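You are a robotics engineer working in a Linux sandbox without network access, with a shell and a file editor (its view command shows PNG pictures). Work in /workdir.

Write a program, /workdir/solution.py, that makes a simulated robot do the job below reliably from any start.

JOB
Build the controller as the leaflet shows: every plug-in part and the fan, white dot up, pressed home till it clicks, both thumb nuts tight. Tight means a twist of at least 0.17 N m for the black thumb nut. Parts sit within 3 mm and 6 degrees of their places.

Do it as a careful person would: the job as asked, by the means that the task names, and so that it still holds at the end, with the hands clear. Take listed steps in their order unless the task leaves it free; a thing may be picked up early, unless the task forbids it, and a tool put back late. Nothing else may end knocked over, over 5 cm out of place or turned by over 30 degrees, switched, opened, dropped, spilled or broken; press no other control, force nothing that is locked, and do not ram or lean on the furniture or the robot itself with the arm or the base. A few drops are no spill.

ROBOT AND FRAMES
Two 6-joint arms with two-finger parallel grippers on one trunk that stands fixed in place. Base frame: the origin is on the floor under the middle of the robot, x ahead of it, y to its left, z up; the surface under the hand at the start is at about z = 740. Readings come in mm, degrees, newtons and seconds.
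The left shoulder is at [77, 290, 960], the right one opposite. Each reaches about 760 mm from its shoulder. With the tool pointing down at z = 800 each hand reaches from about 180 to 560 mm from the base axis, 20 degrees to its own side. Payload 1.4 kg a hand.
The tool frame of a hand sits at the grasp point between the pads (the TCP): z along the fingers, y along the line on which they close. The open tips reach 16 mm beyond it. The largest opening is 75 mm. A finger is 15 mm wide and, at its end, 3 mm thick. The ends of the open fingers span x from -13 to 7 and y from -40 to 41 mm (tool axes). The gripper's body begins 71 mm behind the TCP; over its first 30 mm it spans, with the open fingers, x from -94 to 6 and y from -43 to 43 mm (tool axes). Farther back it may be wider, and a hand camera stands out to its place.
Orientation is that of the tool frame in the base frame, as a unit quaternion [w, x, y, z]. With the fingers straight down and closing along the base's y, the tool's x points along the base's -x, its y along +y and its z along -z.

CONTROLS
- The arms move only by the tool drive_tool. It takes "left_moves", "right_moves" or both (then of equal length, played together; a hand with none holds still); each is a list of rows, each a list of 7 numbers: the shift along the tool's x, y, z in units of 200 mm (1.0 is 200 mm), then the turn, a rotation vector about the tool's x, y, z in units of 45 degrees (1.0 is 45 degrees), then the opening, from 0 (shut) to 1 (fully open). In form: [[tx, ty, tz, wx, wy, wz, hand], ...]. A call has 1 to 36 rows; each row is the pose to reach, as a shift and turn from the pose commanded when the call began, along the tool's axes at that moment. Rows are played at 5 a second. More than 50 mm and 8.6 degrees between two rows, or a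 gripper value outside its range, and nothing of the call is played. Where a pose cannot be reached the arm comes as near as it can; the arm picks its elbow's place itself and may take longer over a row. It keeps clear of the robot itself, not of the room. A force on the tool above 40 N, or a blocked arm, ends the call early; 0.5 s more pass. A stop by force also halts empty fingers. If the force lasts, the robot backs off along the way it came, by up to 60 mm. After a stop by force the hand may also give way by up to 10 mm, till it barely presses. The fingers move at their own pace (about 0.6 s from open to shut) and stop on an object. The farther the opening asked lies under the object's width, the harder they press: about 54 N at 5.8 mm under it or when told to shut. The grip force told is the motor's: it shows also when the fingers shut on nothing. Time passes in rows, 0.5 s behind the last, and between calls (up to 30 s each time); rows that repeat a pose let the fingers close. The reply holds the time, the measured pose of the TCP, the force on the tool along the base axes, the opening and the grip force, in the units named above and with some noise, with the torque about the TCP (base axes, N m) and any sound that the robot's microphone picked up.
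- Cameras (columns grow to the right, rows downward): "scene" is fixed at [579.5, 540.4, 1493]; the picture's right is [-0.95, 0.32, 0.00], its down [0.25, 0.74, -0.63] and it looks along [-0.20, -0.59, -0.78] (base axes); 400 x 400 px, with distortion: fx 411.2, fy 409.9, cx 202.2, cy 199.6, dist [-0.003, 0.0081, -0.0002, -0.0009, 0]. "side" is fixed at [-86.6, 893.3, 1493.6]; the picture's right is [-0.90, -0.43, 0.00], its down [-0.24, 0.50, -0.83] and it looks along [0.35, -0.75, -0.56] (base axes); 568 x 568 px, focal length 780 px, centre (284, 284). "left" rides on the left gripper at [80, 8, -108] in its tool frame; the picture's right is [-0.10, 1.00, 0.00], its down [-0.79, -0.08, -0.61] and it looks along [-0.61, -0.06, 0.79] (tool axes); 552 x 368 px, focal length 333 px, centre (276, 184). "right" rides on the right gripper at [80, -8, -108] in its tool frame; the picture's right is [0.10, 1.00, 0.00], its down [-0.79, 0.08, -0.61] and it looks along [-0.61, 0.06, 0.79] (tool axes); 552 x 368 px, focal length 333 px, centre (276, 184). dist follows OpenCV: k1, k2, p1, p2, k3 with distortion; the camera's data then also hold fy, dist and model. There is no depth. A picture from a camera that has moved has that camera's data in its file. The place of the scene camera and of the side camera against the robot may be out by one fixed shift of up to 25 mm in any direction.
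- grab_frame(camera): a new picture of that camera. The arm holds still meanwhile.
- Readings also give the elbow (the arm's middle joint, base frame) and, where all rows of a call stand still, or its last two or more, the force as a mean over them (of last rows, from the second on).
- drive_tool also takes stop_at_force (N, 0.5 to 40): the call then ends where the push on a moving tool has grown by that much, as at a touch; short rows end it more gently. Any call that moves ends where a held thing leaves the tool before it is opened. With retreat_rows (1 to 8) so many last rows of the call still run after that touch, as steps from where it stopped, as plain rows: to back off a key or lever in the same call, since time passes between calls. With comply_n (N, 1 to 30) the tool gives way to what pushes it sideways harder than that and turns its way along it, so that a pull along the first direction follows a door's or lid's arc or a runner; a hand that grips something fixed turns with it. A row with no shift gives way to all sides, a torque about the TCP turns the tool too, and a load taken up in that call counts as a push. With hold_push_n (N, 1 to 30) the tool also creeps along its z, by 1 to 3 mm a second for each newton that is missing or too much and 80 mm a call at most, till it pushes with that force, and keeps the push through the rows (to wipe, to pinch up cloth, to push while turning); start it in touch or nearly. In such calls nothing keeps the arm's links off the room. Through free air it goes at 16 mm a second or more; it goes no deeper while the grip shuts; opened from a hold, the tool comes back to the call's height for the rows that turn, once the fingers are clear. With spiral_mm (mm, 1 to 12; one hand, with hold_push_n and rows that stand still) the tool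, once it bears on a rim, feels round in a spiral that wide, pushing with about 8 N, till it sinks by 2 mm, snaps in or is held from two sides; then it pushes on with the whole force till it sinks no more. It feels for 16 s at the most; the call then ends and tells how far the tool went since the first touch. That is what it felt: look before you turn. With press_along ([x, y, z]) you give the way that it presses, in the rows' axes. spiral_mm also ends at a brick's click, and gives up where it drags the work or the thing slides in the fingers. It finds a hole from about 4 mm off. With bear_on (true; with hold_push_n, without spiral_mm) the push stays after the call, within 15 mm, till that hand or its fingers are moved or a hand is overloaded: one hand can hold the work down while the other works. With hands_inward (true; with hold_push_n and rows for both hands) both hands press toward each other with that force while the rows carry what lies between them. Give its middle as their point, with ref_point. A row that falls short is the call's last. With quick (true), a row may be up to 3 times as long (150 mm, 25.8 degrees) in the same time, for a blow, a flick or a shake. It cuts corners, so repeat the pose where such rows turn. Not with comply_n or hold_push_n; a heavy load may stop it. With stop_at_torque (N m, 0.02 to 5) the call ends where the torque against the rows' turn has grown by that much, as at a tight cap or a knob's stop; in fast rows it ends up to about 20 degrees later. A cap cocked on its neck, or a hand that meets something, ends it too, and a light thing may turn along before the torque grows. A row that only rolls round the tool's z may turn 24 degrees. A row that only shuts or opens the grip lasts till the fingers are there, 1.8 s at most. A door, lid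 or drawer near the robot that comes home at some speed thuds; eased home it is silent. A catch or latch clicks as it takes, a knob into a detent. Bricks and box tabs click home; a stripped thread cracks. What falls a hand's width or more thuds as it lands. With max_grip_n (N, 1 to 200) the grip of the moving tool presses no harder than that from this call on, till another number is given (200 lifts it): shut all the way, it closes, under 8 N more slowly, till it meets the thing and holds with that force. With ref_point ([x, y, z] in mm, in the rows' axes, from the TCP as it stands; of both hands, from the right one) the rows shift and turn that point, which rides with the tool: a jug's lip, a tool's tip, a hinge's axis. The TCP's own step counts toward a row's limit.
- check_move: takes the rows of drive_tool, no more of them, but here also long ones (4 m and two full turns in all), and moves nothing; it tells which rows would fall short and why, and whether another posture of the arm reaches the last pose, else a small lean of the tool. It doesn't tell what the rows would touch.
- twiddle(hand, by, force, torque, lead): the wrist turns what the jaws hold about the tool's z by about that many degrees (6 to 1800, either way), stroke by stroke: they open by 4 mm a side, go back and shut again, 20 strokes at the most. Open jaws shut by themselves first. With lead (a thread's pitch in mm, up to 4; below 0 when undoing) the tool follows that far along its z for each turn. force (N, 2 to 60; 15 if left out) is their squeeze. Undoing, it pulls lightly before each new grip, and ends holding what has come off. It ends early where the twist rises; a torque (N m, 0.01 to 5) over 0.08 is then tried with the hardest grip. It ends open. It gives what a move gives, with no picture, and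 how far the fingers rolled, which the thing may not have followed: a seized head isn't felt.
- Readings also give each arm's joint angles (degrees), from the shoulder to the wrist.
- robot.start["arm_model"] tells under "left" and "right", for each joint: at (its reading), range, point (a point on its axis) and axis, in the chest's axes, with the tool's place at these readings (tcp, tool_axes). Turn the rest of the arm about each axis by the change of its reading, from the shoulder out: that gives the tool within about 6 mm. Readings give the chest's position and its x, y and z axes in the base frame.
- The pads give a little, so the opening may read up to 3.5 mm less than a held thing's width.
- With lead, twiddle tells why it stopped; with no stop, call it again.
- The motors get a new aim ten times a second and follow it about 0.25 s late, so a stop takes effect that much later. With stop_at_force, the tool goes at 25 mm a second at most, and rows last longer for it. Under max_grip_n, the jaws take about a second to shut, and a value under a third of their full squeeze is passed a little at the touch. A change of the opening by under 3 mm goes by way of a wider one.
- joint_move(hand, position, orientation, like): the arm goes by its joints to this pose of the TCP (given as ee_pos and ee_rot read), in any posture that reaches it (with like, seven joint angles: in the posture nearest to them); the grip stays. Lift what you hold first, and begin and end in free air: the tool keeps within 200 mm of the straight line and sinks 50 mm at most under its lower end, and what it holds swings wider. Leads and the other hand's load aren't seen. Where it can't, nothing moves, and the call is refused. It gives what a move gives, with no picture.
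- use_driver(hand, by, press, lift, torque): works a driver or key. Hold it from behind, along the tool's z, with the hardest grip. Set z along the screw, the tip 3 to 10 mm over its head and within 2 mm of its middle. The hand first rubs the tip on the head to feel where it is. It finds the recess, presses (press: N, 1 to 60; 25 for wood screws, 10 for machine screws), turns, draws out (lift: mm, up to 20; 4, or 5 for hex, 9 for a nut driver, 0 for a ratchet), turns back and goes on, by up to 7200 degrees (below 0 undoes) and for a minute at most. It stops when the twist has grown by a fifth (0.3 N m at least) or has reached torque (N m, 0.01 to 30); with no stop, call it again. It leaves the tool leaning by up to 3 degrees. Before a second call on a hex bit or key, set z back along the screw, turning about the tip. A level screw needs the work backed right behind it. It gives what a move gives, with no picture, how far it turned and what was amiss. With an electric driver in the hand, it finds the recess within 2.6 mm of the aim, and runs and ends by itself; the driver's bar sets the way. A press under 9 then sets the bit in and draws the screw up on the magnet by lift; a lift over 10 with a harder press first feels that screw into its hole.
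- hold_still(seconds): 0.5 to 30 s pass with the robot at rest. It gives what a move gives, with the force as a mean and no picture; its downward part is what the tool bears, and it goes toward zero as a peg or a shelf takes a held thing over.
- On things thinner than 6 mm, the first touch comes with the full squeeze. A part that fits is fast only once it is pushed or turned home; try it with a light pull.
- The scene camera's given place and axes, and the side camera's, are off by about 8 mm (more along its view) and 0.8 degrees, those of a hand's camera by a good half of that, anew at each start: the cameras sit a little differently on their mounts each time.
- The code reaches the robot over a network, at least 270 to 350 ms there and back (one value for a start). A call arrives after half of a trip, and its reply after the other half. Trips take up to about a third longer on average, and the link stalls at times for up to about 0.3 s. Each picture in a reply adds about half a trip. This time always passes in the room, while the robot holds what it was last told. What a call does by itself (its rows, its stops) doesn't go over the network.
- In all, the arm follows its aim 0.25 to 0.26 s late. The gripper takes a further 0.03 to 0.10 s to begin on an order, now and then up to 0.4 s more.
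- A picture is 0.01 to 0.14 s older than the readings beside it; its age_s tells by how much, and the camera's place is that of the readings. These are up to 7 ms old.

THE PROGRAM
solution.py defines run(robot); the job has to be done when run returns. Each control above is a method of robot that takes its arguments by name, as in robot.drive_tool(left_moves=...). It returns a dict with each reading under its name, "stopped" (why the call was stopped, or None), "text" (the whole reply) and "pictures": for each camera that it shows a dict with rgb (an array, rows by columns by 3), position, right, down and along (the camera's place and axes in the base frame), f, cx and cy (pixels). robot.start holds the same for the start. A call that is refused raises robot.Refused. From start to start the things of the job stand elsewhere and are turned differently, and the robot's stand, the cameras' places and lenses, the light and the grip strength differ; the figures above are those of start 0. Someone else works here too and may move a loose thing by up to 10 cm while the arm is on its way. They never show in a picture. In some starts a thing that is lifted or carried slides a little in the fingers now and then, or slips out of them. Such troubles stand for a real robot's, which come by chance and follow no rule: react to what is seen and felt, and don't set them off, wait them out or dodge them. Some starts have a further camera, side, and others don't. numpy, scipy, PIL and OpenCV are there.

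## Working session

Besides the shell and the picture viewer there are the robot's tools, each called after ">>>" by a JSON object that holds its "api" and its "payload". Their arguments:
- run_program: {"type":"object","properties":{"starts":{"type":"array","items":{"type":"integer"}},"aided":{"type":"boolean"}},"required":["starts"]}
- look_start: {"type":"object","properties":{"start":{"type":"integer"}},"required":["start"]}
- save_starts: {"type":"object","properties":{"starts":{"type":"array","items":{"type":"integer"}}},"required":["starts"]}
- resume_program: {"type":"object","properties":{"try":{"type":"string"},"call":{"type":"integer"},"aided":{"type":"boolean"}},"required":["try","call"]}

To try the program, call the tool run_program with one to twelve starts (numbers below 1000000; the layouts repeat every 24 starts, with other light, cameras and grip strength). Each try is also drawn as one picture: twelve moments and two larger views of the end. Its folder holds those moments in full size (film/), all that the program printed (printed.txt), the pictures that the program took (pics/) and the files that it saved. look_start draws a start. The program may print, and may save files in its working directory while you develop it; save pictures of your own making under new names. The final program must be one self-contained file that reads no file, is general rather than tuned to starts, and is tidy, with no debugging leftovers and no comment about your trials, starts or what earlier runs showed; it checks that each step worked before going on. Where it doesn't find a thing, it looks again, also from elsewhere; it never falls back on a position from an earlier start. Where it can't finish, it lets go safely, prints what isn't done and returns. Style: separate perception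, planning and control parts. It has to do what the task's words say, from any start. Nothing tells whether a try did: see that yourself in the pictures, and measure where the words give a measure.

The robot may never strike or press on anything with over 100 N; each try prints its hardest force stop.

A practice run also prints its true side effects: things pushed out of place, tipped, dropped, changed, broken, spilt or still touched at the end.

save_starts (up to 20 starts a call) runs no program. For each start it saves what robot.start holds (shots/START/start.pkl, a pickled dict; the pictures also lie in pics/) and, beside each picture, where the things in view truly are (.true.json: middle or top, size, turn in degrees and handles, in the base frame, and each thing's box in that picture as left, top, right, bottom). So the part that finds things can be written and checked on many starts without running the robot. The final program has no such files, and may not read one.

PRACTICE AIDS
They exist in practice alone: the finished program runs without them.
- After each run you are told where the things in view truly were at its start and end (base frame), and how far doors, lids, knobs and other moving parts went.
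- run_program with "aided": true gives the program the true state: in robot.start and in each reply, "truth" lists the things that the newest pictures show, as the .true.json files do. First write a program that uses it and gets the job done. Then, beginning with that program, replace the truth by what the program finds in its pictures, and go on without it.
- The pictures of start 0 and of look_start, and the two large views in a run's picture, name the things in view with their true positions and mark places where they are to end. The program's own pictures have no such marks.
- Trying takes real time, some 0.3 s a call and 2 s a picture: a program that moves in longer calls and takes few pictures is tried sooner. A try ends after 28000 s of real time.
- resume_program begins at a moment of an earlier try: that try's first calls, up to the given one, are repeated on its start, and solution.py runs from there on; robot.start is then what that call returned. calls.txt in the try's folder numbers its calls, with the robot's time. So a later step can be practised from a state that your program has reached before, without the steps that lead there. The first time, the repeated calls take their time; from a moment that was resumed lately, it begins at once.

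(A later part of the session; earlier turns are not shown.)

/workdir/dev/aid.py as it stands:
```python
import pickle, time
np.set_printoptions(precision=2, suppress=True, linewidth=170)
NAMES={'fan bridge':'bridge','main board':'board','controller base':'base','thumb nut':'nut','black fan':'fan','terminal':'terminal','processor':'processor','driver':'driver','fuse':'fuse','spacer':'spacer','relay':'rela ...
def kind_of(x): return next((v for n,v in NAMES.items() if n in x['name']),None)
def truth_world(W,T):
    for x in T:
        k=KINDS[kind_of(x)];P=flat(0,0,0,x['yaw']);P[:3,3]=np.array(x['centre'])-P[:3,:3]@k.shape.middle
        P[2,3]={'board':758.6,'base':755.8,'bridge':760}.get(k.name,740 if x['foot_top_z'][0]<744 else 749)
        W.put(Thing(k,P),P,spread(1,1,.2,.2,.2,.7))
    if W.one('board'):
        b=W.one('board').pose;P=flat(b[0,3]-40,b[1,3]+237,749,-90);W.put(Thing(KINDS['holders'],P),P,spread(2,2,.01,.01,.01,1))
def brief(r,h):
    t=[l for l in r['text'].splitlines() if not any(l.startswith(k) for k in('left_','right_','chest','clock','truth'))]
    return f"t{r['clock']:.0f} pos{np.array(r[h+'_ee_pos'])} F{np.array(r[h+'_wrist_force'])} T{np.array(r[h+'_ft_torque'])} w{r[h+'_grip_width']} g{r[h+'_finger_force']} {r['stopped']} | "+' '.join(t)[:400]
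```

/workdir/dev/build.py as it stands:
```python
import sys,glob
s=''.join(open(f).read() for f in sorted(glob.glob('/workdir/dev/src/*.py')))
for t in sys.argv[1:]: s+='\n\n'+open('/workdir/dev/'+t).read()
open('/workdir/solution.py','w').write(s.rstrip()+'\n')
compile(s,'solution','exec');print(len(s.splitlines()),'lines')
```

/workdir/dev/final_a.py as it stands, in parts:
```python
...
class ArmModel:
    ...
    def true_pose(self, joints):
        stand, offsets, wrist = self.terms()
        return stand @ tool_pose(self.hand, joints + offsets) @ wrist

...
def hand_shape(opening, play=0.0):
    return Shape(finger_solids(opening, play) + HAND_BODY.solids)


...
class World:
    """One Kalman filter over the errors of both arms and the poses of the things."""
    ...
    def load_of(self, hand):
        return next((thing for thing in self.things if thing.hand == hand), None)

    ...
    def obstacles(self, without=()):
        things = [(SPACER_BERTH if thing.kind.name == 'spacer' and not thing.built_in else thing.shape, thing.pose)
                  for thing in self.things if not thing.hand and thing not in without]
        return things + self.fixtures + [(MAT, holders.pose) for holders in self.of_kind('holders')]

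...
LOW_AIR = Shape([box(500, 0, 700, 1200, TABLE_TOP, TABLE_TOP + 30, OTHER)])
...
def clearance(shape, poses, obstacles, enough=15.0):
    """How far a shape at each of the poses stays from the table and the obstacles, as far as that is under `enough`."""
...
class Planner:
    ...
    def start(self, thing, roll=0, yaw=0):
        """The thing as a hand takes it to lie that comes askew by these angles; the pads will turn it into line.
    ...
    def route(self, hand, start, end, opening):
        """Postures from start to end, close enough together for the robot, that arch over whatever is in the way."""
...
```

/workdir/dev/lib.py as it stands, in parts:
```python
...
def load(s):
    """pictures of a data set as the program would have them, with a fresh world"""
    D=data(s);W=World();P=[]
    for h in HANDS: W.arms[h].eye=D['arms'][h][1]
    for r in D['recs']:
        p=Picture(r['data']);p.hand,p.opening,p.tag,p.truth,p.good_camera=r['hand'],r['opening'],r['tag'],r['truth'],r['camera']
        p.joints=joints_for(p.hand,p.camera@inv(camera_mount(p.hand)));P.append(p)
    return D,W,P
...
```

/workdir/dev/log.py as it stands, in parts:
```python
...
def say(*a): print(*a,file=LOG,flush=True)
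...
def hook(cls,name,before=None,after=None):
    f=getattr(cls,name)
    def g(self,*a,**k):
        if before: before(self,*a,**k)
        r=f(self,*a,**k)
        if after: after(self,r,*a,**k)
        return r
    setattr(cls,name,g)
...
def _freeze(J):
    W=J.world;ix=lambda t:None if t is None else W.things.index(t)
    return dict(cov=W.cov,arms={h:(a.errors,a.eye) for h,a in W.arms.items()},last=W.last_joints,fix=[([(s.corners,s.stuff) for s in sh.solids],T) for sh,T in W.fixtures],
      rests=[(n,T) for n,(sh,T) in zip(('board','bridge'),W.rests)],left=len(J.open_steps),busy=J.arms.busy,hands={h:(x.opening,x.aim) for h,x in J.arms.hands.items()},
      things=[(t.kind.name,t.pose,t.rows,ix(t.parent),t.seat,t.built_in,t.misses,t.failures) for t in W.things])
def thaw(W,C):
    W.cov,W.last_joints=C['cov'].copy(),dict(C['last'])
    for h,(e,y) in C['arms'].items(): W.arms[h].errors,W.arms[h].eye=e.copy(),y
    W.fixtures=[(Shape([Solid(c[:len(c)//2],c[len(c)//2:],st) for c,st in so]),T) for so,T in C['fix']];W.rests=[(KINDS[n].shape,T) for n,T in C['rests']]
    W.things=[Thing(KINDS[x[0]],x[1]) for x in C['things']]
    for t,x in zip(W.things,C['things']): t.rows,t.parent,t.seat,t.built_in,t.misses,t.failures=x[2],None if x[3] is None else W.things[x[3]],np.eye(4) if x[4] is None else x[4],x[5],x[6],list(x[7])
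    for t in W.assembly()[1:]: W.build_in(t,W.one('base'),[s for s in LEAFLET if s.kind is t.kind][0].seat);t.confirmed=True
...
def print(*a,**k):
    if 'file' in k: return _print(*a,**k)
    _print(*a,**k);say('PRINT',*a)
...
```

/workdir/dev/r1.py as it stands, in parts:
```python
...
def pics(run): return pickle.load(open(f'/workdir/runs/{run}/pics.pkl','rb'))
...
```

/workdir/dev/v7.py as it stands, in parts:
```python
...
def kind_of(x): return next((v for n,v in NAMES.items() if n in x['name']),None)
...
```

View /workdir/pics/m.png

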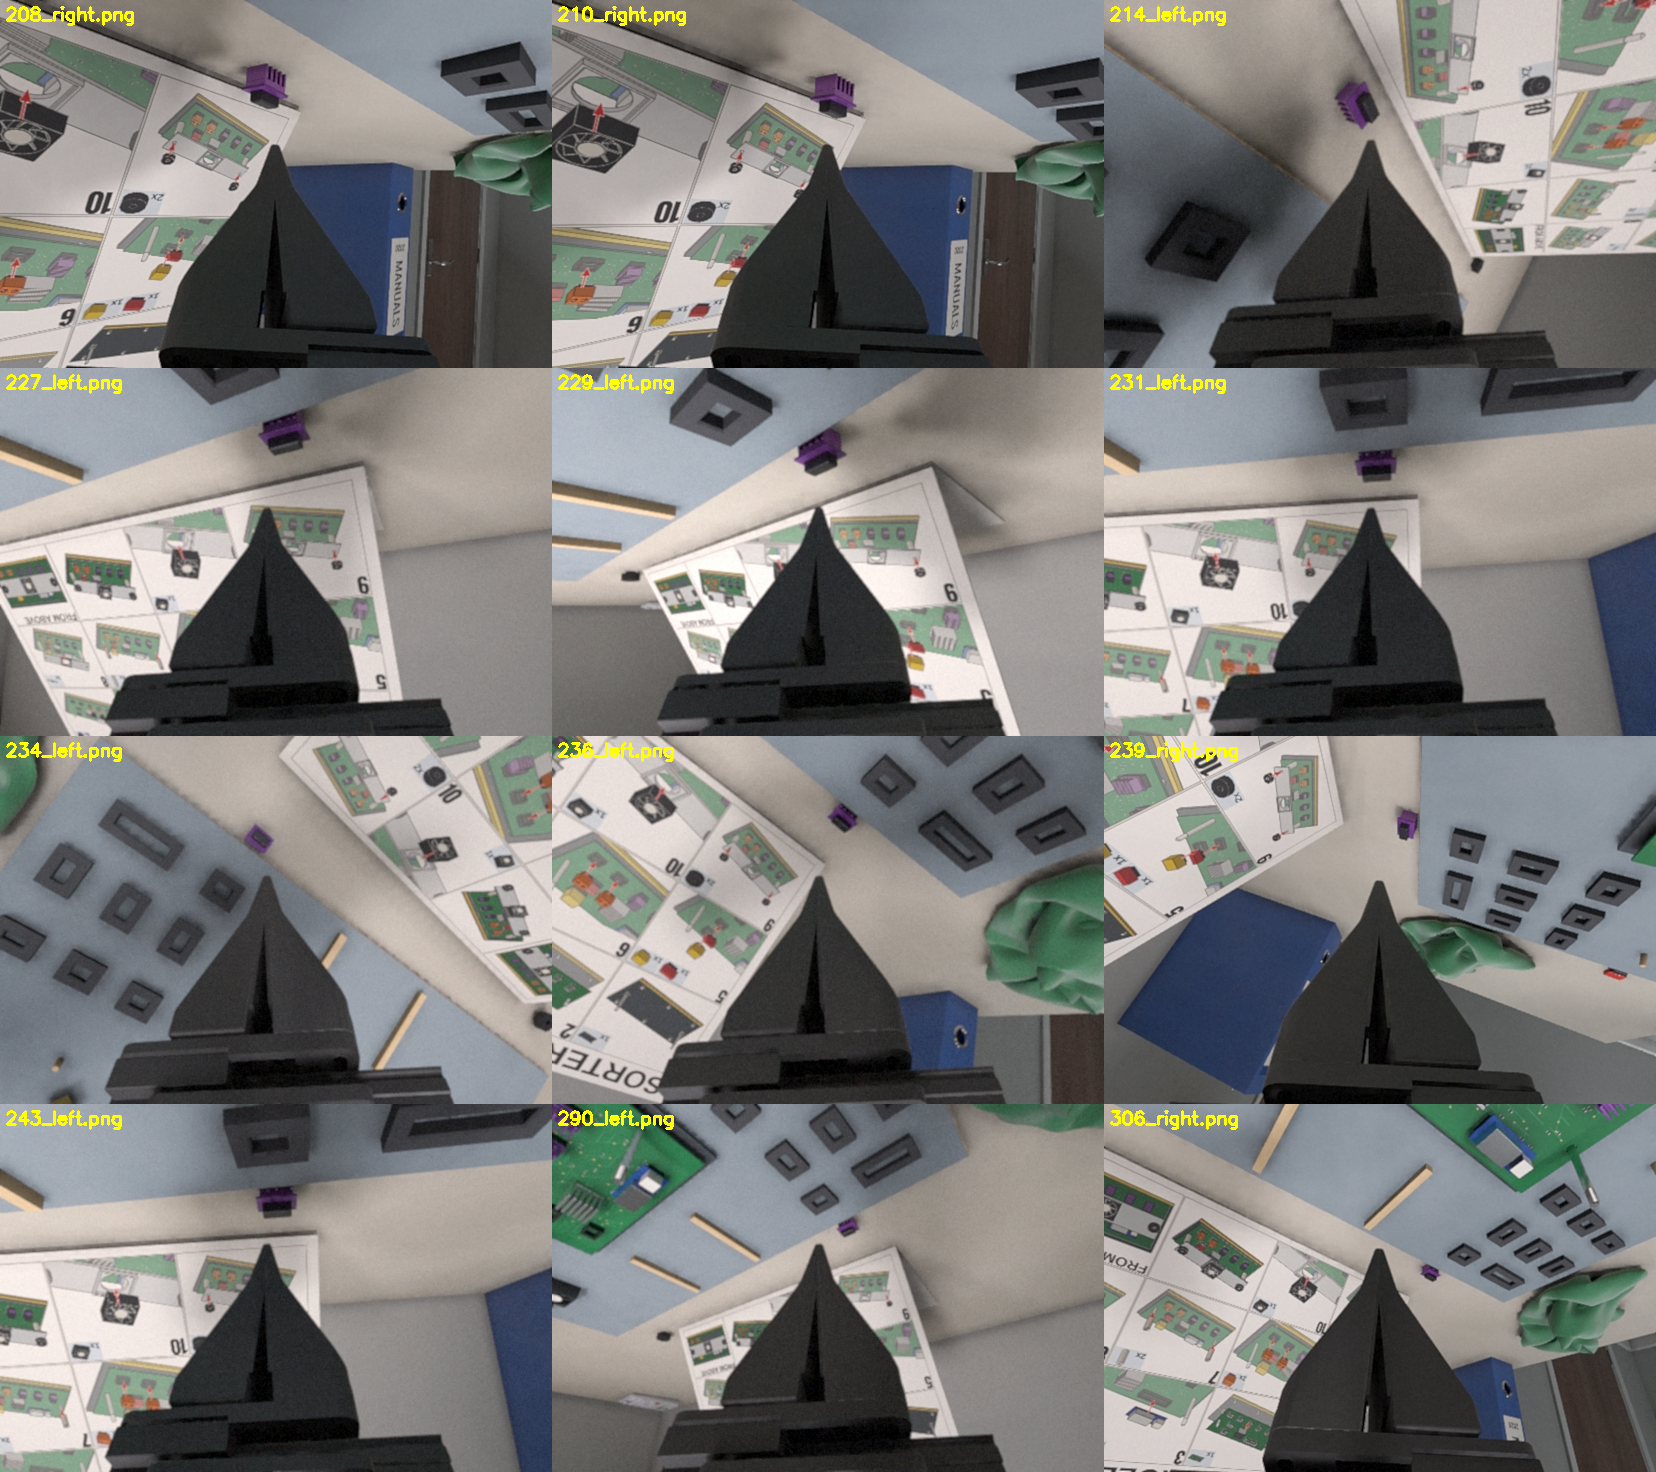

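```bash
cd /workdir/dev; cat >> log.py <<'EOF'
def _route(s,r,hand,start,end,opening):
    W=s.world;arm,load=W.arms[hand],W.load_of(hand);q=np.vstack([start,r]);k=np.linspace(0,len(q)-1,4*len(q));q=np.array([np.interp(k,np.arange(len(q)),c) for c in q.T]).T
    tools=np.array([arm.true_pose(j) for j in q]);room=clearance(hand_shape(round(opening),3),tools,W.obstacles(),25)
    if load: room=np.minimum(room,clearance(load.shape,tools@load.grip,W.obstacles(),25))
    STATE.setdefault('routes',[]).append(dict(call=STATE['calls'],hand=hand,start=start,end=end,opening=opening,world=_freeze(STATE['job']),load=load and (W.things.index(load),load.grip),room=room.min()))
    if room.min()<min(room[0],room[-1],15)-3: say(f'   ROUTE c{STATE["calls"]} {hand} room {room[0]:.0f}/{room.min():.0f}/{room[-1]:.0f}',start.round(),end.round())
hook(Planner,'route',after=_route)
_run2=run
def run(robot):
    try: _run2(robot)
    finally: pickle.dump(STATE.get('routes'),open('routes.pkl','wb'))
EOF
echo "Job.ATTEMPTS=4" > few.py; python3 build.py aid.py log.py few.py
```

```text
2560 lines
```

>>> {"api": "run_program", "payload": {"starts": [121,128], "aided": true}}

```text
start 121: the program ran to its end; ended at 1602 s after 732 calls; force stops 1, the hardest at 47 N; side effects: none; picture: runs/036_start121/film.png
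truly, at the start (base frame, mm): grey controller base middle [361.0, -123.0, 788.0], turned -90.0 degrees; green main board middle [501.0, -155.0, 768.0], turned -90.0 degrees; white spacer middle [371.0, 105.0, 771.0], turned 59.0 degrees; white spacer middle [335.0, 184.0, 762.0], turned -73.0 degrees; grey fan bridge middle [327.0, -359.0, 761.0], turned -90.0 degrees; processor module middle [438.0, 152.0, 758.0], turned 179.0 degrees; purple driver module middle [338.0, 21.0, 759.0], turned -137.0 degrees; purple driver module middle [438.0, 91.0, 759.0], turned 80.0 degrees; purple driver module middle [267.0, -84.0, 750.0], turned -93.0 degrees; yellow relay middle [578.0, 124.0, 751.0], turned 130.0 degrees; red fuse middle [240.0, 71.0, 750.0], turned -60.0 degrees; orange terminal middle [381.0, 18.0, 760.0], turned 42.0 degrees; orange terminal middle [227.0, 140.0, 751.0], turned 85.0 degrees; black thumb nut middle [224.0, -349.0, 747.0], turned -167.0 degrees; black thumb nut middle [409.0, -416.0, 756.0], turned -139.0 degrees; black fan middle [410.0, -324.0, 759.0], turned -46.0 degrees
truly, at the end (base frame, mm): grey controller base middle [361.0, -123.0, 788.0], turned -90.0 degrees; green main board middle [361.0, -123.0, 776.0], turned -90.0 degrees; white spacer middle [367.0, -215.0, 789.0], turned 106.0 degrees; white spacer middle [367.0, -31.0, 789.0], turned -59.0 degrees; grey fan bridge middle [367.0, -123.0, 816.0], turned 90.0 degrees; processor module middle [395.0, -79.0, 777.0], turned -91.0 degrees; purple driver module middle [329.0, -56.0, 778.0], turned -91.0 degrees; purple driver module middle [330.0, -92.0, 778.0], turned 90.0 degrees; purple driver module middle [329.0, -128.0, 778.0], turned -90.0 degrees; yellow relay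 middle [397.0, -175.0, 780.0], turned 90.0 degrees; red fuse middle [363.0, -176.0, 778.0], turned -90.0 degrees; orange terminal middle [325.0, -166.0, 779.0], turned -90.0 degrees; orange terminal middle [325.0, -202.0, 779.0], turned 90.0 degrees; black thumb nut middle [368.0, -31.0, 822.0], turned -152.0 degrees; black thumb nut middle [367.0, -215.0, 822.0], turned -111.0 degrees; black fan middle [367.0, -123.0, 825.0], turned -90.0 degrees
Trying again: the driver is no longer there.
Trying again: a hand did not get where it was sent.
Trying again: a hand was stopped on its way.
Trying again: the fingers missed the nut.
The controller is built.

start 128: the program ran to its end; ended at 759 s after 397 calls; force stops 0; side effects: none; picture: runs/036_start128/film.png
truly, at the start (base frame, mm): grey controller base middle [461.0, -73.0, 788.0], turned -90.0 degrees; green main board middle [601.0, -105.0, 768.0], turned -90.0 degrees; white spacer middle [368.0, -103.0, 762.0], turned 6.0 degrees; white spacer middle [336.0, -219.0, 762.0], turned 22.0 degrees; grey fan bridge middle [427.0, -309.0, 761.0], turned -90.0 degrees; processor module middle [620.0, 150.0, 758.0], turned -90.0 degrees; purple driver module middle [708.0, 47.0, 750.0], turned -9.0 degrees; purple driver module middle [326.0, -84.0, 750.0], turned 175.0 degrees; purple driver module middle [390.0, 131.0, 759.0], turned 151.0 degrees; yellow relay middle [404.0, 85.0, 760.0], turned -36.0 degrees; red fuse middle [411.0, 235.0, 743.0], turned 178.0 degrees; orange terminal middle [338.0, -158.0, 751.0], turned 35.0 degrees; orange terminal middle [310.0, 95.0, 751.0], turned 29.0 degrees; black thumb nut middle [716.0, -354.0, 747.0], turned -96.0 degrees; black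 thumb nut middle [532.0, -369.0, 756.0], turned 130.0 degrees; black fan middle [530.0, -310.0, 759.0], turned -90.0 degrees
truly, at the end (base frame, mm): grey controller base middle [454.0, -71.0, 788.0], turned -89.0 degrees; green main board middle [454.0, -72.0, 776.0], turned -89.0 degrees; white spacer middle [368.0, -103.0, 762.0], turned 6.0 degrees; white spacer middle [336.0, -219.0, 762.0], turned 22.0 degrees; grey fan bridge middle [425.0, -308.0, 761.0], turned -89.0 degrees; processor module middle [487.0, -27.0, 777.0], turned -89.0 degrees; purple driver module middle [333.0, -371.0, 750.0], turned 0.0 degrees; purple driver module middle [421.0, -43.0, 778.0], turned 91.0 degrees; purple driver module middle [420.0, -7.0, 778.0], turned 92.0 degrees; yellow relay middle [394.0, 85.0, 760.0], turned -35.0 degrees; red fuse middle [411.0, 235.0, 743.0], turned 178.0 degrees; orange terminal middle [338.0, -158.0, 751.0], turned 35.0 degrees; orange terminal middle [310.0, 95.0, 751.0], turned 29.0 degrees; black thumb nut middle [716.0, -354.0, 747.0], turned -96.0 degrees; black thumb nut middle [530.0, -366.0, 756.0], turned 131.0 degrees; black fan middle [526.0, -307.0, 759.0], turned -89.0 degrees
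Trying again: no driver was found.
Stopped: no driver was found.
Not done: driver, fuse, relay, terminal, terminal, spacer, spacer, bridge, nut, nut, fan
```

```bash
cd /workdir/runs; grep -n -E "ROUTE|PRINT|  ! |go miss" 036_start121/log.txt | cut -c1-200; echo; awk '/== nut/,/== fan/' 036_start121/log.txt | grep -v "turn[0-9]" | cut -c1-200 | head -90
```

```text
63:PRINT Trying again: the driver is no longer there.
154:   ROUTE c277 right room 19/8/18 [ 49.  51.  71.  62.  90. -82.] [ 23.  26. 111.  46.  91.  23.]
227:   ROUTE c406 right room 25/5/13 [  9.   9. 141.  40.  99. -51.] [-26.   8. 143.  36.  89.  39.]
228:   ! c407 F[2 0 0] Tz0.03 w32.0  right hand out of reach, approached as far as the arm can: row 10 (row 10: the arm would meet the robot's body; short by 1.0 mm and 9.0 degrees)
229:   go miss 95 [ 237. -350.  803.] [ -9.   4. 143.  41.  94.  -5.]
230:PRINT Trying again: a hand did not get where it was sent.
231:   ! c408 F[ 1 -1  1] Tz0.03 w32.0  right hand out of reach, approached as far as the arm can: row 1 (row 1: the arm would meet the robot's body; short by 21.0 mm and 0.0 degrees)
232:   ! c409 F[ 1 -1  0] Tz0.05 w32.0  right hand out of reach, approached as far as the arm can: row 1 (row 1: the arm would meet the robot's body; short by 11.0 mm and 0.0 degrees)
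233:   ! c410 F[2 0 0] Tz0.07 w32.0  right hand out of reach, approached as far as the arm can: row 1 (row 1: the arm would meet the robot's body; short by 13.0 mm and 0.0 degrees)
234:   ! c411 F[ 1 -1  0] Tz-0.01 w32.0  right hand out of reach, approached as far as the arm can: row 1 (row 1: the arm would meet the robot's body; short by 12.0 mm and 0.0 degrees)
256:   ! c486 F[-1 -1  0] Tz-0.07 w23.7  21 (right hand): the torque grew by the amount asked 
277:   ROUTE c521 right room 19/-5/16 [-47.  30. 132.  47.  68.  39.] [ 54.  36. 121. -27.  98.   6.]
278:   ! c522 F[ 1  1 -1] Tz0.0 w22.6  16 (right hand): the force on the tool passed its limit at 47 N (the readings are from after the stop) max 47 N
279:PRINT Trying again: a hand was stopped on its way.
288:   ROUTE c536 right room 24/4/22 [ 10.   8. 141.  41.  99. -50.] [  6.  20. 132.  49. 121.  66.]
291:PRINT Trying again: the fingers missed the nut.
344:   ! c669 F[-3 -1 -1] Tz-0.06 w22.2  27 (right hand): the torque grew by the amount asked max 47 N
372:PRINT The controller is built.

== nut c402 t792 cpu68
   look#90 c404 r  
   look#91 c406 r fan93 
   identify nut [ 237. -348.  747.] -> [ 236. -349.  746.] merit 1.80 tilt 0
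  enter nut [ 236. -349.  747.] m1.80  [err [12.2  0.1 -0. ] y0 t0/0]
  pick c406 right final=True w23.7 at[ 237. -350.  763.] lean5 q[-26.  17. 145.  24.  89.  39.] grasp[ 1.1  0.  22.9] open8 risk1.8
   ROUTE c406 right room 25/5/13 [  9.   9. 141.  40.  99. -51.] [-26.   8. 143.  36.  89.  39.]
   ! c407 F[2 0 0] Tz0.03 w32.0  right hand out of reach, approached as far as the arm can: row 10 (row 10: the arm would meet the robot's body; short by 1.0 mm and 9.0 degrees)
   go miss 95 [ 237. -350.  803.] [ -9.   4. 143.  41.  94.  -5.]
PRINT Trying again: a hand did not get where it was sent.
   ! c408 F[ 1 -1  1] Tz0.03 w32.0  right hand out of reach, approached as far as the arm can: row 1 (row 1: the arm would meet the robot's body; short by 21.0 mm and 0.0 degrees)
   ! c409 F[ 1 -1  0] Tz0.05 w32.0  right hand out of reach, approached as far as the arm can: row 1 (row 1: the arm would meet the robot's body; short by 11.0 mm and 0.0 degrees)
   ! c410 F[2 0 0] Tz0.07 w32.0  right hand out of reach, approached as far as the arm can: row 1 (row 1: the arm would meet the robot's body; short by 13.0 mm and 0.0 degrees)
   ! c411 F[ 1 -1  0] Tz-0.01 w32.0  right hand out of reach, approached as far as the arm can: row 1 (row 1: the arm would meet the robot's body; short by 12.0 mm and 0.0 degrees)
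== nut c411 t812 cpu72
   look#92 c413 r fan90 
   look#93 c415 r  
   identify nut [ 421. -415.  756.] -> [ 421. -415.  756.] merit 1.92 tilt 0
  enter nut [ 421. -415.  756.] m1.92  [err [12.2  1.4  0.2] y0 t0/0]
  pick c415 right final=True w23.7 at[ 421. -415.  769.] lean0 q[-12.  42.  98.  43.  91. -57.] grasp[-0.   0.  19.8] open8 risk1.2
   look#94 c417 r nut96 
   close w23.7
   shut w23.7 off [-0.6  0.9 -1.1]  [err [12.3  1.3  0.2] y0 t0/0]
   look#95 c429 r *nut63 bas96 boa80 bri54 hol91  [err [11.4  0.8 -0.2] y0 t0/1]
   look#96 c431 r *nut59 bas97 boa81 bri58 hol90  [err [11.6  1.5 -0.5] y0 t0/0]
    push4 c434 [0.9 0.4 6.8]  F[-1  0  6] Tz0.03 w23.7  
   ! c486 F[-1 -1  0] Tz-0.07 w23.7  21 (right hand): the torque grew by the amount asked 
   look#97 c506 r bas99 bri89 boa92 nut84 fan86 nut93 
   left at [-0.2  0.   0.4  0.   0.2  0. ] True  [err [11.8  0.9 -0.1] y0 t0/0]
== nut c506 t1053 cpu78
   look#98 c508 r  
   look#99 c510 r  
   identify nut [ 236. -349.  747.] -> [ 235. -348.  750.] merit 1.72 tilt 180
  enter nut [ 235. -348.  751.] m1.72  [err [10.6  0.8  3.8] y0 t178/0]
  pick c510 right final=False w23.7 at[ 234. -356.  761.] lean35 q[-47.  38. 132.  39.  68.  39.] grasp[-7.5  0.  -2.8] open8 risk2.3 to[365.  85. 761.] tilt90
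   look#100 c512 r nut91 
   close w22.6
   shut w22.6 off [ 1.2 -0.4 -0.3]  [err [10.9  0.7  4. ] y0 t178/0]
   ROUTE c521 right room 19/-5/16 [-47.  30. 132.  47.  68.  39.] [ 54.  36. 121. -27.  98.   6.]
   ! c522 F[ 1  1 -1] Tz0.0 w22.6  16 (right hand): the force on the tool passed its limit at 47 N (the readings are from after the stop) max 47 N
PRINT Trying again: a hand was stopped on its way.
   look#101 c526 r *nut68  [err [10.7 -0.1  3.3] y0 t177/3]
    push4 c529 [ 313.4 -144.5  -57. ]  F[ 0 -2  3] Tz0.03 w22.4  max 47 N
== nut c532 t1124 cpu110
   look#102 c534 r fan94 
   look#103 c536 r fan96 
   identify nut [ 235. -344.  751.] -> [ 237. -344.  753.] merit 1.30 tilt 137
  enter nut [ 237. -344.  753.] m1.30  [err [13.7 -1.5  6.3] y0 t137/0]
  pick c536 right final=False w23.7 at[ 241. -338.  766.] lean34 q[  4.  24. 138.  37. 122.  64.] grasp[10.4  0.  -3.8] open8 risk3.0 to[ 470. -397.  761.] tilt90
   ROUTE c536 right room 24/4/22 [ 10.   8. 141.  41.  99. -50.] [  6.  20. 132.  49. 121.  66.]
   look#104 c538 r nut30 
   close w8.0
PRINT Trying again: the fingers missed the nut.
== nut c548 t1167 cpu129
   look#105 c550 r  
   look#106 c552 r fan96 
   identify nut [ 237. -344.  753.] -> [ 228. -346.  747.] merit 0.52 tilt 39
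   look#107 c554 r  
   identify nut [ 178. -254.  752.] -> [ 178. -254.  747.] merit 0.00 tilt 0
  SEARCH nut
   look#108 c556 r boa82 bas94 fan97 bri69 
   look#109 c558 r bas98 boa90 
   look#110 c560 r bas92 boa95 bri67 hol97 
   look#111 c562 r  
   look#112 c564 r  
   identify nut [ 228. -346.  748.] -> [ 227. -346.  748.] merit 0.38 tilt 0
   look#113 c566 r  
   identify nut [ 227. -346.  751.] -> [ 227. -346.  747.] merit 0.00 tilt 0
   look#114 c568 r bri85 boa84 bas91 fan92 
   look#115 c570 r bri76 boa96 bas94 hol95 
   identify nut [ 367. -130.  827.] -> [ 367. -127.  827.] merit 0.42 tilt 90
   look#116 c573 l hol93 bas69 
   identify nut [472. 189. 747.] -> [472. 189. 747.] merit 0.00 tilt 0
   look#117 c575 l hol97 bas63 boa87 
   look#118 c577 l hol99 
   look#119 c579 l  
   look#120 c581 l  
   look#121 c583 l hol98 
   look#122 c585 l bas93 boa75 bri77 
   look#123 c588 r boa93 bri74 bas93 hol96 fan99 
   look#124 c590 r bri91 boa86 bas97 
   look#125 c592 r  
   look#126 c594 r  
   look#127 c596 r fan96 
   look#128 c598 r bas98 hol96 boa87 bri80 fan97 
   look#129 c600 r  
   look#130 c602 r  
   identify nut [ 228. -345.  747.] -> [ 227. -346.  748.] merit 1.80 tilt 0
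  enter nut [ 226. -346.  747.] m1.80  [err [10.4  0.4  0. ] y0 t0/0]
  search -> True
```

```bash
cd /workdir/runs; awk '/== driver/{n++} n>=3' 036_start128/log.txt | cut -c1-200 | head -150
```

```text
== driver c185 t341 cpu39
   look#39 c187 l boa66 bas76 spa73 spa88 ter82 
   look#40 c190 r ter75 
   identify driver [330. -90. 749.] -> [330. -90. 749.] merit 1.54 tilt 0
  enter driver [330. -90. 750.] m1.54  [err [ 3.9 -5.8 -0.4] y-2 t0/0]
  pick c190 right final=True w13.7 at[330. -91. 769.] lean5 q[ 42.  34. 111.  30.  85. -43.] grasp[ 0.   1.5 28.7] open8 risk0.9
   look#41 c192 r boa83 bas76 spa81 dri79 
   close w12.9
   shut w12.9 off [ 0.1 -0.7  0.3]  [err [ 4.  -5.7 -0.6] y-1 t0/0]
   look#42 c204 r *dri76 bas80 boa86 hol93  [err [ 4.7 -7.9 -0.4] y-1 t0/0]
    push25 c207 [ 0.7 -1.9 -0.8] y-0.4 F[-2 -1  2] Tz0.02 w12.9  5 (right hand): it sank and bears again, or is held from two sides [-1.1, -0.4, -5.3] heard: snap
   look#43 c211 r bas78 boa90/17 hol94 dri94 rel55 
   left at [-0.1  0.2 -0.8 -0.2  0.  -0.4] True  [err [ 4.9 -7.7 -1.2] y-1 t0/0]
== driver c211 t389 cpu44
   look#44 c214 l  
   look#45 c216 l nut73 
   identify driver [682.  51. 751.] -> [672.  47. 748.] merit 0.75 tilt 180
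   look#46 c218 l  
   identify driver [673.  47. 748.] -> [673.  48. 749.] merit 0.68 tilt 180
  SEARCH driver
   look#47 c220 l hol85 
   look#48 c222 l hol97 
   look#49 c225 r hol94 
   look#50 c227 r hol77 
   ROUTE c227 right room 25/5/12 [ 23.  75.  37.  24.  61. -28.] [ 39.  74.  38.  24. 116.  25.]
   look#51 c229 r hol52 
   identify driver [670.  50. 749.] -> [670.  52. 749.] merit 0.81 tilt 179
   ROUTE c229 right room 14/1/25 [ 39.  77.  33.  26. 116.  25.] [-46.   4. 104.  70.  90.   2.]
   look#52 c232 l nut67 
   identify driver [671.  53. 749.] -> [670.  51. 749.] merit 0.76 tilt 179
   look#53 c234 l boa55 bas78 rel90 ter72 
   look#54 c236 l hol93 rel65 
   look#55 c238 l hol95 
   look#56 c240 l hol97 
   look#57 c242 l hol97 
   look#58 c244 l boa74 bas73 spa65 ter84 
   look#59 c247 r boa72 bas82 hol95 bri68 spa79 rel94 ter89 nut97 
   look#60 c249 r boa85 bas86 bri55 spa84 spa92 ter60 
   look#61 c251 r nut93 
   look#62 c253 r bri86 fan97 nut93 
   look#63 c255 r boa94 bri55 bas82 fan95 nut91 nut84 
   look#64 c257 r hol98 bri70 bas87 spa87 rel80 ter80 ter90 
   look#65 c260 l hol89 
   look#66 c262 l  
   identify driver [666.  49. 759.] -> [670.  50. 751.] merit 0.99 tilt 179
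   look#67 c264 l fan86 nut0 
   identify driver [670.  50. 751.] -> [670.  50. 750.] merit 1.00 tilt 179
   look#68 c266 l fus26 
   look#69 c268 l  
   look#70 c270 l hol95 
   look#71 c272 l boa74 hol97 bas78 fan81 
   look#72 c274 l bas90 boa77 hol94 spa77 rel66 fus27 ter76 spa96 
   look#73 c276 l hol96 bas87 spa73 rel85 spa89 ter72 
   look#74 c278 l fus58 
   look#75 c281 r bri84 spa90 fan93 nut92 
   look#76 c283 r bri88 fan94 nut93 nut93 
   look#77 c285 r nut94 
   look#78 c287 r hol98 bas84 
   look#79 c289 r bri94/10 bas83 boa84/20 fan95 spa71 spa81 nut94 ter84 rel63 ter66 
   look#80 c291 r boa87 bas72 rel54 ter70 
   look#81 c293 r bri90 bas67 spa75 ter91 ter73 
   look#82 c295 r hol73 
   look#83 c298 l nut75 
   identify driver [671.  49. 751.] -> [671.  50. 750.] merit 0.88 tilt 178
   look#84 c300 l nut68 
   identify driver [671.  50. 750.] -> [670.  49. 750.] merit 0.84 tilt 175
  search -> False
PRINT Trying again: no driver was found.
== driver c301 t578 cpu72
  SEARCH driver
   look#85 c303 l boa62 bas80 rel90 ter75 
   look#86 c305 l hol93 rel65 
   look#87 c307 l hol95 
   look#88 c309 l hol97 
   look#89 c311 l hol96 
   look#90 c313 l boa75 bas85 spa67 ter78 
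   look#91 c316 r bas74 boa84 bri86 hol94 spa75 rel90 ter89 
   look#92 c318 r boa84 bas88 bri82 spa79 spa88 ter60 
   look#93 c320 r nut93 
   look#94 c322 r bri94 fan97 nut93 
   look#95 c324 r bri94 boa90/20 bas94 fan95 nut88 nut88 
   look#96 c326 r hol97 bas76 bri80 spa92 rel81 ter82 ter89 
   look#97 c329 l hol89 
   look#98 c331 l  
   identify driver [666.  46. 757.] -> [670.  50. 752.] merit 1.03 tilt 180
  enter driver [670.  50. 752.] m1.03  [err [  7.2 -12.8   1.6] y-1 t180/180]
  search -> True
  pick c331 left final=False w16.0 at[660.  51. 771.] lean45 q[ 25.  75.  40.  24. 107.  18.] grasp[  9.9   0.  -10.1] open8 risk3.7 to[410. 300. 759.] tilt180
   look#99 c333 l dri35 
   close w20.7
   close w14.6
   shut w14.6 off [4.  0.1 2. ]  [err [  7.2 -12.8   1.6] y-1 t180/180]
   look#100 c345 l *dri57 hol94 fus26  [err [11.8 -7.6 -0.3] y-1 t179/179]
    push4 c348 [-386.4  -12.1   -9.7] y-0.1 F[-1  1  2] Tz0.0 w14.6  
== driver c351 t668 cpu88
   look#101 c353 l hol97 fus20 
   look#102 c355 l  
   identify driver [415. 299. 748.] -> [416. 301. 751.] merit 1.24 tilt 180
  enter driver [417. 302. 751.] m1.24  [err [11.6 -6.1  0.8] y-1 t179/180]
  pick c355 left final=False w8.0 at[417. 312. 770.] lean40 q[-24.  54.  94.  53.  55.  62.] grasp[ 0.  10.2 -9.5] open8 risk2.6 to[330. 170. 751.] tilt90
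   look#103 c357 l fus31 dri87 
   close w6.9
   shut w6.9 off [-0.2  0.8  0.2]  [err [11.1 -6.4  0.9] y-1 t178/180]
   look#104 c366 l *dri7 bas66 boa69 bri0 rel75 spa72 fan0  [err [ 9.4 -4.5  0.4] y-3 t91/92]
    push4 c369 [-252.9  -95.6  -17.6] y-0.1 F[-2  2  6] Tz-0.02 w6.9  
== driver c372 t707 cpu95
   look#105 c374 l bas84 ter81 fus47 
   look#106 c376 l hol94 rel64 
   identify driver [331. 156. 750.] -> [332. 151. 750.] merit 1.39 tilt 95
  enter driver [332. 151. 750.] m1.39  [err [ 9.2 -7.3 -1.2] y-3 t94/100]
  pick c376 right final=False w13.7 at[332. 134. 759.] lean50 q[ 52.  46. 106. -16.  60. -27.] grasp[ 0.  -9.3 26.5] open10 risk2.7 to[ 330. -380.  740.] tilt0
   look#107 c379 r dri56 fus15 
   close w13.0
   shut w13.0 off [2.1 0.8 0.4]  [err [ 9.3 -7.2 -1.3] y-3 t94/100]
   look#108 c390 r *dri54 bri88  [err [-2.8 -5.9  1.9] y-0 t2/8]
    push4 c393 [290.8 -96.6 -26. ] y-0.8 F[ 0 -2  4] Tz0.0 w13.0  
PRINT Stopped: no driver was found.
PRINT Not done: driver, fuse, relay, terminal, terminal, spacer, spacer, bridge, nut, nut, fan
END c397 t758 cpu103
```

```bash
cd /workdir/dev; timeout 100 python3 - <<'EOF'
from r1 import *
P=pics('036_start128');last={}
for k,r in enumerate(P[:60]):
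    for x in r['truth'] or []:
        n=kind_of(x)
        if n in('base','relay','fan') or n=='driver' and x['centre'][0]>600:
            c=np.round(x['centre']).tolist()+[round(x['yaw']),round(x['tilt'])]
            if last.get(n)!=c: print(k,'c',r['call'],n,c)
            last[n]=c
EOF
awk '/== driver/{n++} n<1' ../runs/036_start128/log.txt | cut -c1-200 | sed -n 14,140p
```

```text
0 c 3 base [461.0, -73.0, 788.0, -90, 0]
0 c 3 driver [708.0, 47.0, 750.0, -9, 180]
0 c 3 relay [404.0, 85.0, 760.0, -36, 0]
0 c 3 fan [530.0, -310.0, 759.0, -90, 0]
22 c 92 base [454.0, -72.0, 788.0, -89, 0]
22 c 92 relay [394.0, 85.0, 760.0, -35, 0]
22 c 92 fan [526.0, -307.0, 759.0, -89, 0]
30 c 139 base [454.0, -71.0, 788.0, -89, 0]
35 c 167 base [454.0, -72.0, 788.0, -89, 0]
39 c 187 driver [663.0, 63.0, 750.0, -2, 180]
43 c 211 base [454.0, -71.0, 788.0, -89, 0]
   look#11 c26 r  
  enter fan [ 530. -322.  759.] m1.98  [err [ -0.2 -11.7  -0.2] y-1 t0/0]
  enter nut [ 530. -380.  756.] m1.86  [err [ -2.4 -10.7   0. ] y0 t0/0]
  enter nut [ 713. -367.  747.] m1.85  [err [ -3.  -13.5   0. ] y0 t0/0]
  enter processor [628. 138. 758.] m1.69  [err [  8.1 -12.4  -0.2] y-2 t0/0]
  enter driver [397. 123. 759.] m1.55  [err [ 7.1 -7.9 -0.3] y-2 t0/0]
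  enter driver [716.  33. 749.] m1.42  [err [  8.5 -13.8  -1.1] y3 t180/180]
  enter driver [329. -90. 750.] m1.34  [err [ 2.9 -6.3 -0.4] y2 t0/0]
  enter fuse [416. 226. 749.] m1.34  [err [ 4.9 -8.7  6.5] y-66 t77/90]
  enter relay [410.  77. 760.] m1.70  [err [ 6.4 -8.3  0. ] y-1 t0/0]
  enter terminal [316.  89. 751.] m1.64  [err [ 6.5 -6.1 -0.2] y-1 t0/0]
  enter terminal [ 340. -165.  751.] m1.63  [err [ 1.8 -7.4 -0.2] y-2 t0/0]
  enter spacer [ 371. -111.  762.] m2.12  [err [ 2.5 -7.9  0.2] y0 t0/0]
  enter spacer [ 336. -226.  762.] m1.81  [err [-0.  -6.7  0.2] y0 t0/0]
== board c26 t36 cpu11
   look#12 c28 r bas71 boa83 dri63 
  pick c28 right final=True w26.0 at[ 608. -128.  784.] lean30 q[20. 63. 56. 32. 99. 16.] grasp[10.   3.6 25.4] open8 risk1.3
   look#13 c30 r boa86 dri71 
   close w25.5
   shut w25.5 off [-0.7 -0.2 -1. ]  [err [  3.5 -12.3  -0.1] y-1 t0/0]
   look#14 c44 r *boa78 nut74  [err [ 3.  -8.6 -0.6] y-1 t0/0]
    push4 c47 [-0.8  4.3 61.3] y-0.4 F[-2  1  4] Tz-0.11 w25.5  
    push4 c48 [-0.3  2.1 61.8] y0.4 F[-1 -1  0] Tz0.01 w25.5  
   look#15 c55 r *boa79 nut76  [err [ 4.  -9.1 -0.7] y-2 t0/1]
   look#16 c60 r *boa79 nut78  [err [ 2.4 -8.7 -0.2] y-2 t0/0]
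   look#17 c64 r *boa78 nut80  [err [ 3.5 -8.4 -0.7] y-1 t0/0]
    push4 c67 [-0.5 -0.6 16.5] y-0.1 F[ 0  1 -1] Tz0.0 w25.5  
    push4 c68 [ 0.2  0.1 -0.1] y0.1 F[-4 -1  2] Tz-0.16 w25.5  
    push5 c69 [ 0.2 -0.  -0.2] y0.1 F[-2  1  5] Tz-0.11 w25.5  
   look#18 c73 r bas65 boa86 hol92 pro77 nut85 dri65 
   left at [-0.1  0.7  0.   0.1  0.   0. ] True  [err [ 2.7 -9.6 -0.3] y-1 t0/0]
== processor c73 t119 cpu15
   look#19 c76 l hol80 dri53 
   look#20 c78 l hol71 dri58 
   identify processor [628. 138. 758.] -> [627. 138. 758.] merit 1.51 tilt 1
  enter processor [628. 137. 758.] m1.51  [err [  7.6 -12.5  -0. ] y-1 t0/0]
  pick c78 left final=False w17.6 at[624. 148. 775.] lean41 q[  8.  73.  40.  49.  55. -59.] grasp[-5.7  0.  28.4] open14 risk6.9 to[330. -10. 740.] tilt0
   look#21 c80 l hol84 bas58 boa71 bri51 pro68 dri58 spa0 
   close w18.7
   shut w18.7 off [-6.   2.2  2.2]  [err [  7.9 -12.6  -0.1] y-1 t0/0]
   look#22 c92 l *pro49 bas57 bri54 boa71 spa75 dri75 spa91 ter66  [err [ 6.8 -4.8  0.2] y2 t1/2]
    push4 c95 [ -26.8 -161.6  -28.8] y-30.1 F[0 0 4] Tz0.0 w16.8  
== processor c98 t163 cpu19
   look#23 c100 l boa78 bas61 
   look#24 c102 l boa68 bas73 spa81 dri76 ter74 dri78 fus31 
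   identify processor [330. -11. 748.] -> [330. -13. 749.] merit 1.40 tilt 1
  enter processor [330. -13. 749.] m1.40  [err [ 5.1 -6.8 -0.3] y-1 t0/0]
  pick c102 right final=True w17.6 at[328. -16. 768.] lean15 q[ 48.  36. 107.  21.  86. -13.] grasp[ 3.2  0.  28.6] open8 risk1.2
   look#25 c105 r bas73 boa67 pro58 hol96 ter77 dri77 
   close w16.7
   shut w16.7 off [ 0.6 -0.9 -0.1]  [err [ 5.3 -6.6 -0.2] y-1 t0/0]
   look#26 c116 r *pro51 boa73 bas77 hol93 rel82 ter66  [err [ 5.  -9.5 -0.7] y-1 t1/0]
   look#27 c119 r *pro52 boa74 bas88 hol94 rel81 ter72  [err [ 4.4 -9.8 -0.4] y-1 t0/0]
    push25 c122 [1.1 1.7 4.5] y-0.6 F[1 1 9] Tz0.02 w16.7  [0.6, 0.2, 0.0]
   look#28 c129 r *pro59 boa72/18 bas73 hol93 rel81 ter72  [err [ 4.8 -9.6 -0.9] y-0 t0/1]
   look#29 c131 r *pro57 boa74 bas84 hol95 rel82 ter73  [err [ 4.7 -9.7 -0.4] y0 t0/0]
    push25 c134 [ 1.2 -1.3 -1.1] y-0.1 F[-3 -2  3] Tz-0.04 w16.7  5 (right hand): it sank and bears again, or is held from two sides [-0.7, -0.5, -4.8] heard: snap
   look#30 c139 r boa83 bas94 hol94 pro56 rel84 ter75 
   left at [-0.1 -0.4 -0.1 -1.  -0.8 -0.4] True  [err [ 5.2 -9.5 -0.4] y-1 t1/0]
```

```bash
cd /workdir/dev; cat > h3.py <<'EOF'
from q2 import *
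def routes(run):
    for r in pickle.load(open(f'/workdir/runs/{run}/routes.pkl','rb')):
        W=World();thaw(W,r['world'])
        if r['load']:
            t=W.things[r['load'][0]];t.hand,t.grip=r['hand'],r['load'][1]
        yield r,W
def rooms(W,hand,q,opening,low=False):
    arm,load=W.arms[hand],W.load_of(hand);k=np.linspace(0,len(q)-1,4*len(q));q=np.array([np.interp(k,np.arange(len(q)),c) for c in q.T]).T
    O=W.obstacles()+[(LOW_AIR,np.eye(4))]*low
    tools=np.array([arm.true_pose(j) for j in q]);room=clearance(hand_shape(round(opening),3),tools,O,25)
    if load: room=np.minimum(room,clearance(load.shape,tools@load.grip,O,25))
    a,b=(np.linalg.norm(tools[:,:3,3]-tools[k,:3,3],axis=1) for k in(0,-1))
    return room,(np.minimum(22,np.minimum(room[0]-2+.2*a,room[-1]-2+.2*b))-room).max()
if __name__=='__main__':
    for run in ('036_start121','036_start128'):
        n=0;tt=0
        for r,W in routes(run):
            t=time.time();q=np.vstack([r['start'],Planner(W).route(r['hand'],r['start'],r['end'],r['opening'])]);t=time.time()-t;n+=1;tt+=t
            room,lack=rooms(W,r['hand'],q,r['opening']);_,lack2=rooms(W,r['hand'],q,r['opening'],True)
            if lack2>2 or t>1.5: print(run,r['call'],f'was {r["room"]:.0f} room {room[0]:.0f}/{room.min():.0f}/{room[-1]:.0f} lack {lack:.0f} low {lack2:.0f} rows {len(q)} {t:.1f}s',r['start'].round(),r['end'].round(),'load' if r['load'] else '')
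        print(n,'routes',round(tt,1),'s')
EOF
timeout 500 python3 h3.py; cat ../runs/0[23]*/log.txt | grep -A1 "identify" | grep -E "identify" | awk '{k=$2; for(i=1;i<=NF;i++) if($i=="merit") m=$(i+1); b=int(m*10)/10; if(m<1) c[k" "b]++} END{for(x in c) print x, c[x]}' | sort | tr '\n' ';'
```

```text
036_start121 84 was 13 room 16/15/22 lack 4 low 4 rows 11 0.1s [ 48.  58.  51.  62. 101.  46.] [54. 47. 74. 60. 91. 74.] 
036_start121 170 was 8 room 7/7/17 lack 4 low 4 rows 11 0.2s [47. 42. 97. 60. 72. 48.] [24. 53. 75. 78. 81. 22.] load
036_start121 214 was 14 room 19/14/25 lack 8 low 8 rows 21 0.1s [ 18.  20. 116.  41.  71. -71.] [-46.   4. 106.  73.  92.   4.] 
036_start121 266 was 16 room 25/15/20 lack 7 low 7 rows 26 0.1s [-46.   4. 106.  73.  92.   4.] [ 50.  50.  70.  62.  90. -82.] 
036_start121 277 was 8 room 19/9/18 lack 13 low 13 rows 20 0.2s [ 49.  51.  71.  62.  90. -82.] [ 23.  26. 111.  46.  91.  23.] load
036_start121 305 was 17 room 25/16/18 lack 3 low 3 rows 13 0.1s [ 68.  53.  66.  53.  87. -16.] [ 22.  16. 125.  39.  81. -68.] load
036_start121 406 was 5 room 24/4/12 lack 12 low 12 rows 18 0.1s [  9.   9. 141.  40.  99. -51.] [-26.   8. 143.  36.  89.  39.] 
036_start121 521 was -5 room 18/-5/17 lack 27 low 27 rows 23 0.3s [-47.  30. 132.  47.  68.  39.] [ 54.  36. 121. -27.  98.   6.] load
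036_start121 532 was 11 room 13/11/24 lack 8 low 8 rows 22 0.1s [-48.  30. 133.  47.  67.  39.] [ 10.   8. 141.  41.  99. -50.] 
036_start121 536 was 4 room 23/3/20 lack 19 low 8 rows 17 0.2s [ 10.   8. 141.  41.  99. -50.] [  6.  20. 132.  49. 121.  66.] 
036_start121 600 was 17 room 20/17/25 lack 3 low 3 rows 21 0.1s [ -4.  17. 131.  47. 107.  38.] [  6.  15. 134.  54.  92. -94.] 
132 routes 6.4 s
036_start128 227 was 5 room 25/4/12 lack 12 low 12 rows 12 0.1s [ 23.  75.  37.  24.  61. -28.] [ 39.  74.  38.  24. 116.  25.] 
036_start128 229 was 1 room 15/2/25 lack 18 low 16 rows 23 0.1s [ 39.  77.  33.  26. 116.  25.] [-46.   4. 104.  70.  90.   2.] 
118 routes 3.9 s
driver 0 37;driver 0.5 1;driver 0.6 1;driver 0.7 3;driver 0.8 6;driver 0.9 3;fuse 0 3;nut 0 36;nut 0.3 2;nut 0.4 5;nut 0.5 2;nut 0.6 2;nut 0.7 4;nut 0.9 3;processor 0 5;processor 0.1 1;processor 0.3 1;processor 0.4 1;processor 0.5 2;processor 0.6 5;processor 0.7 6;processor 0.8 4;processor 0.9 3;relay 0 5;relay 0.3 1;relay 0.6 1;relay 0.7 1;spacer 0 4;spacer 0.3 2;spacer 0.4 1;spacer 0.5 2;spacer 0.6 1;spacer 0.7 5;spacer 0.8 1;spacer 0.9 6;terminal 0 9;terminal 0.3 1;terminal 0.4 1;terminal 0.5 3;terminal 0.9 1;
```

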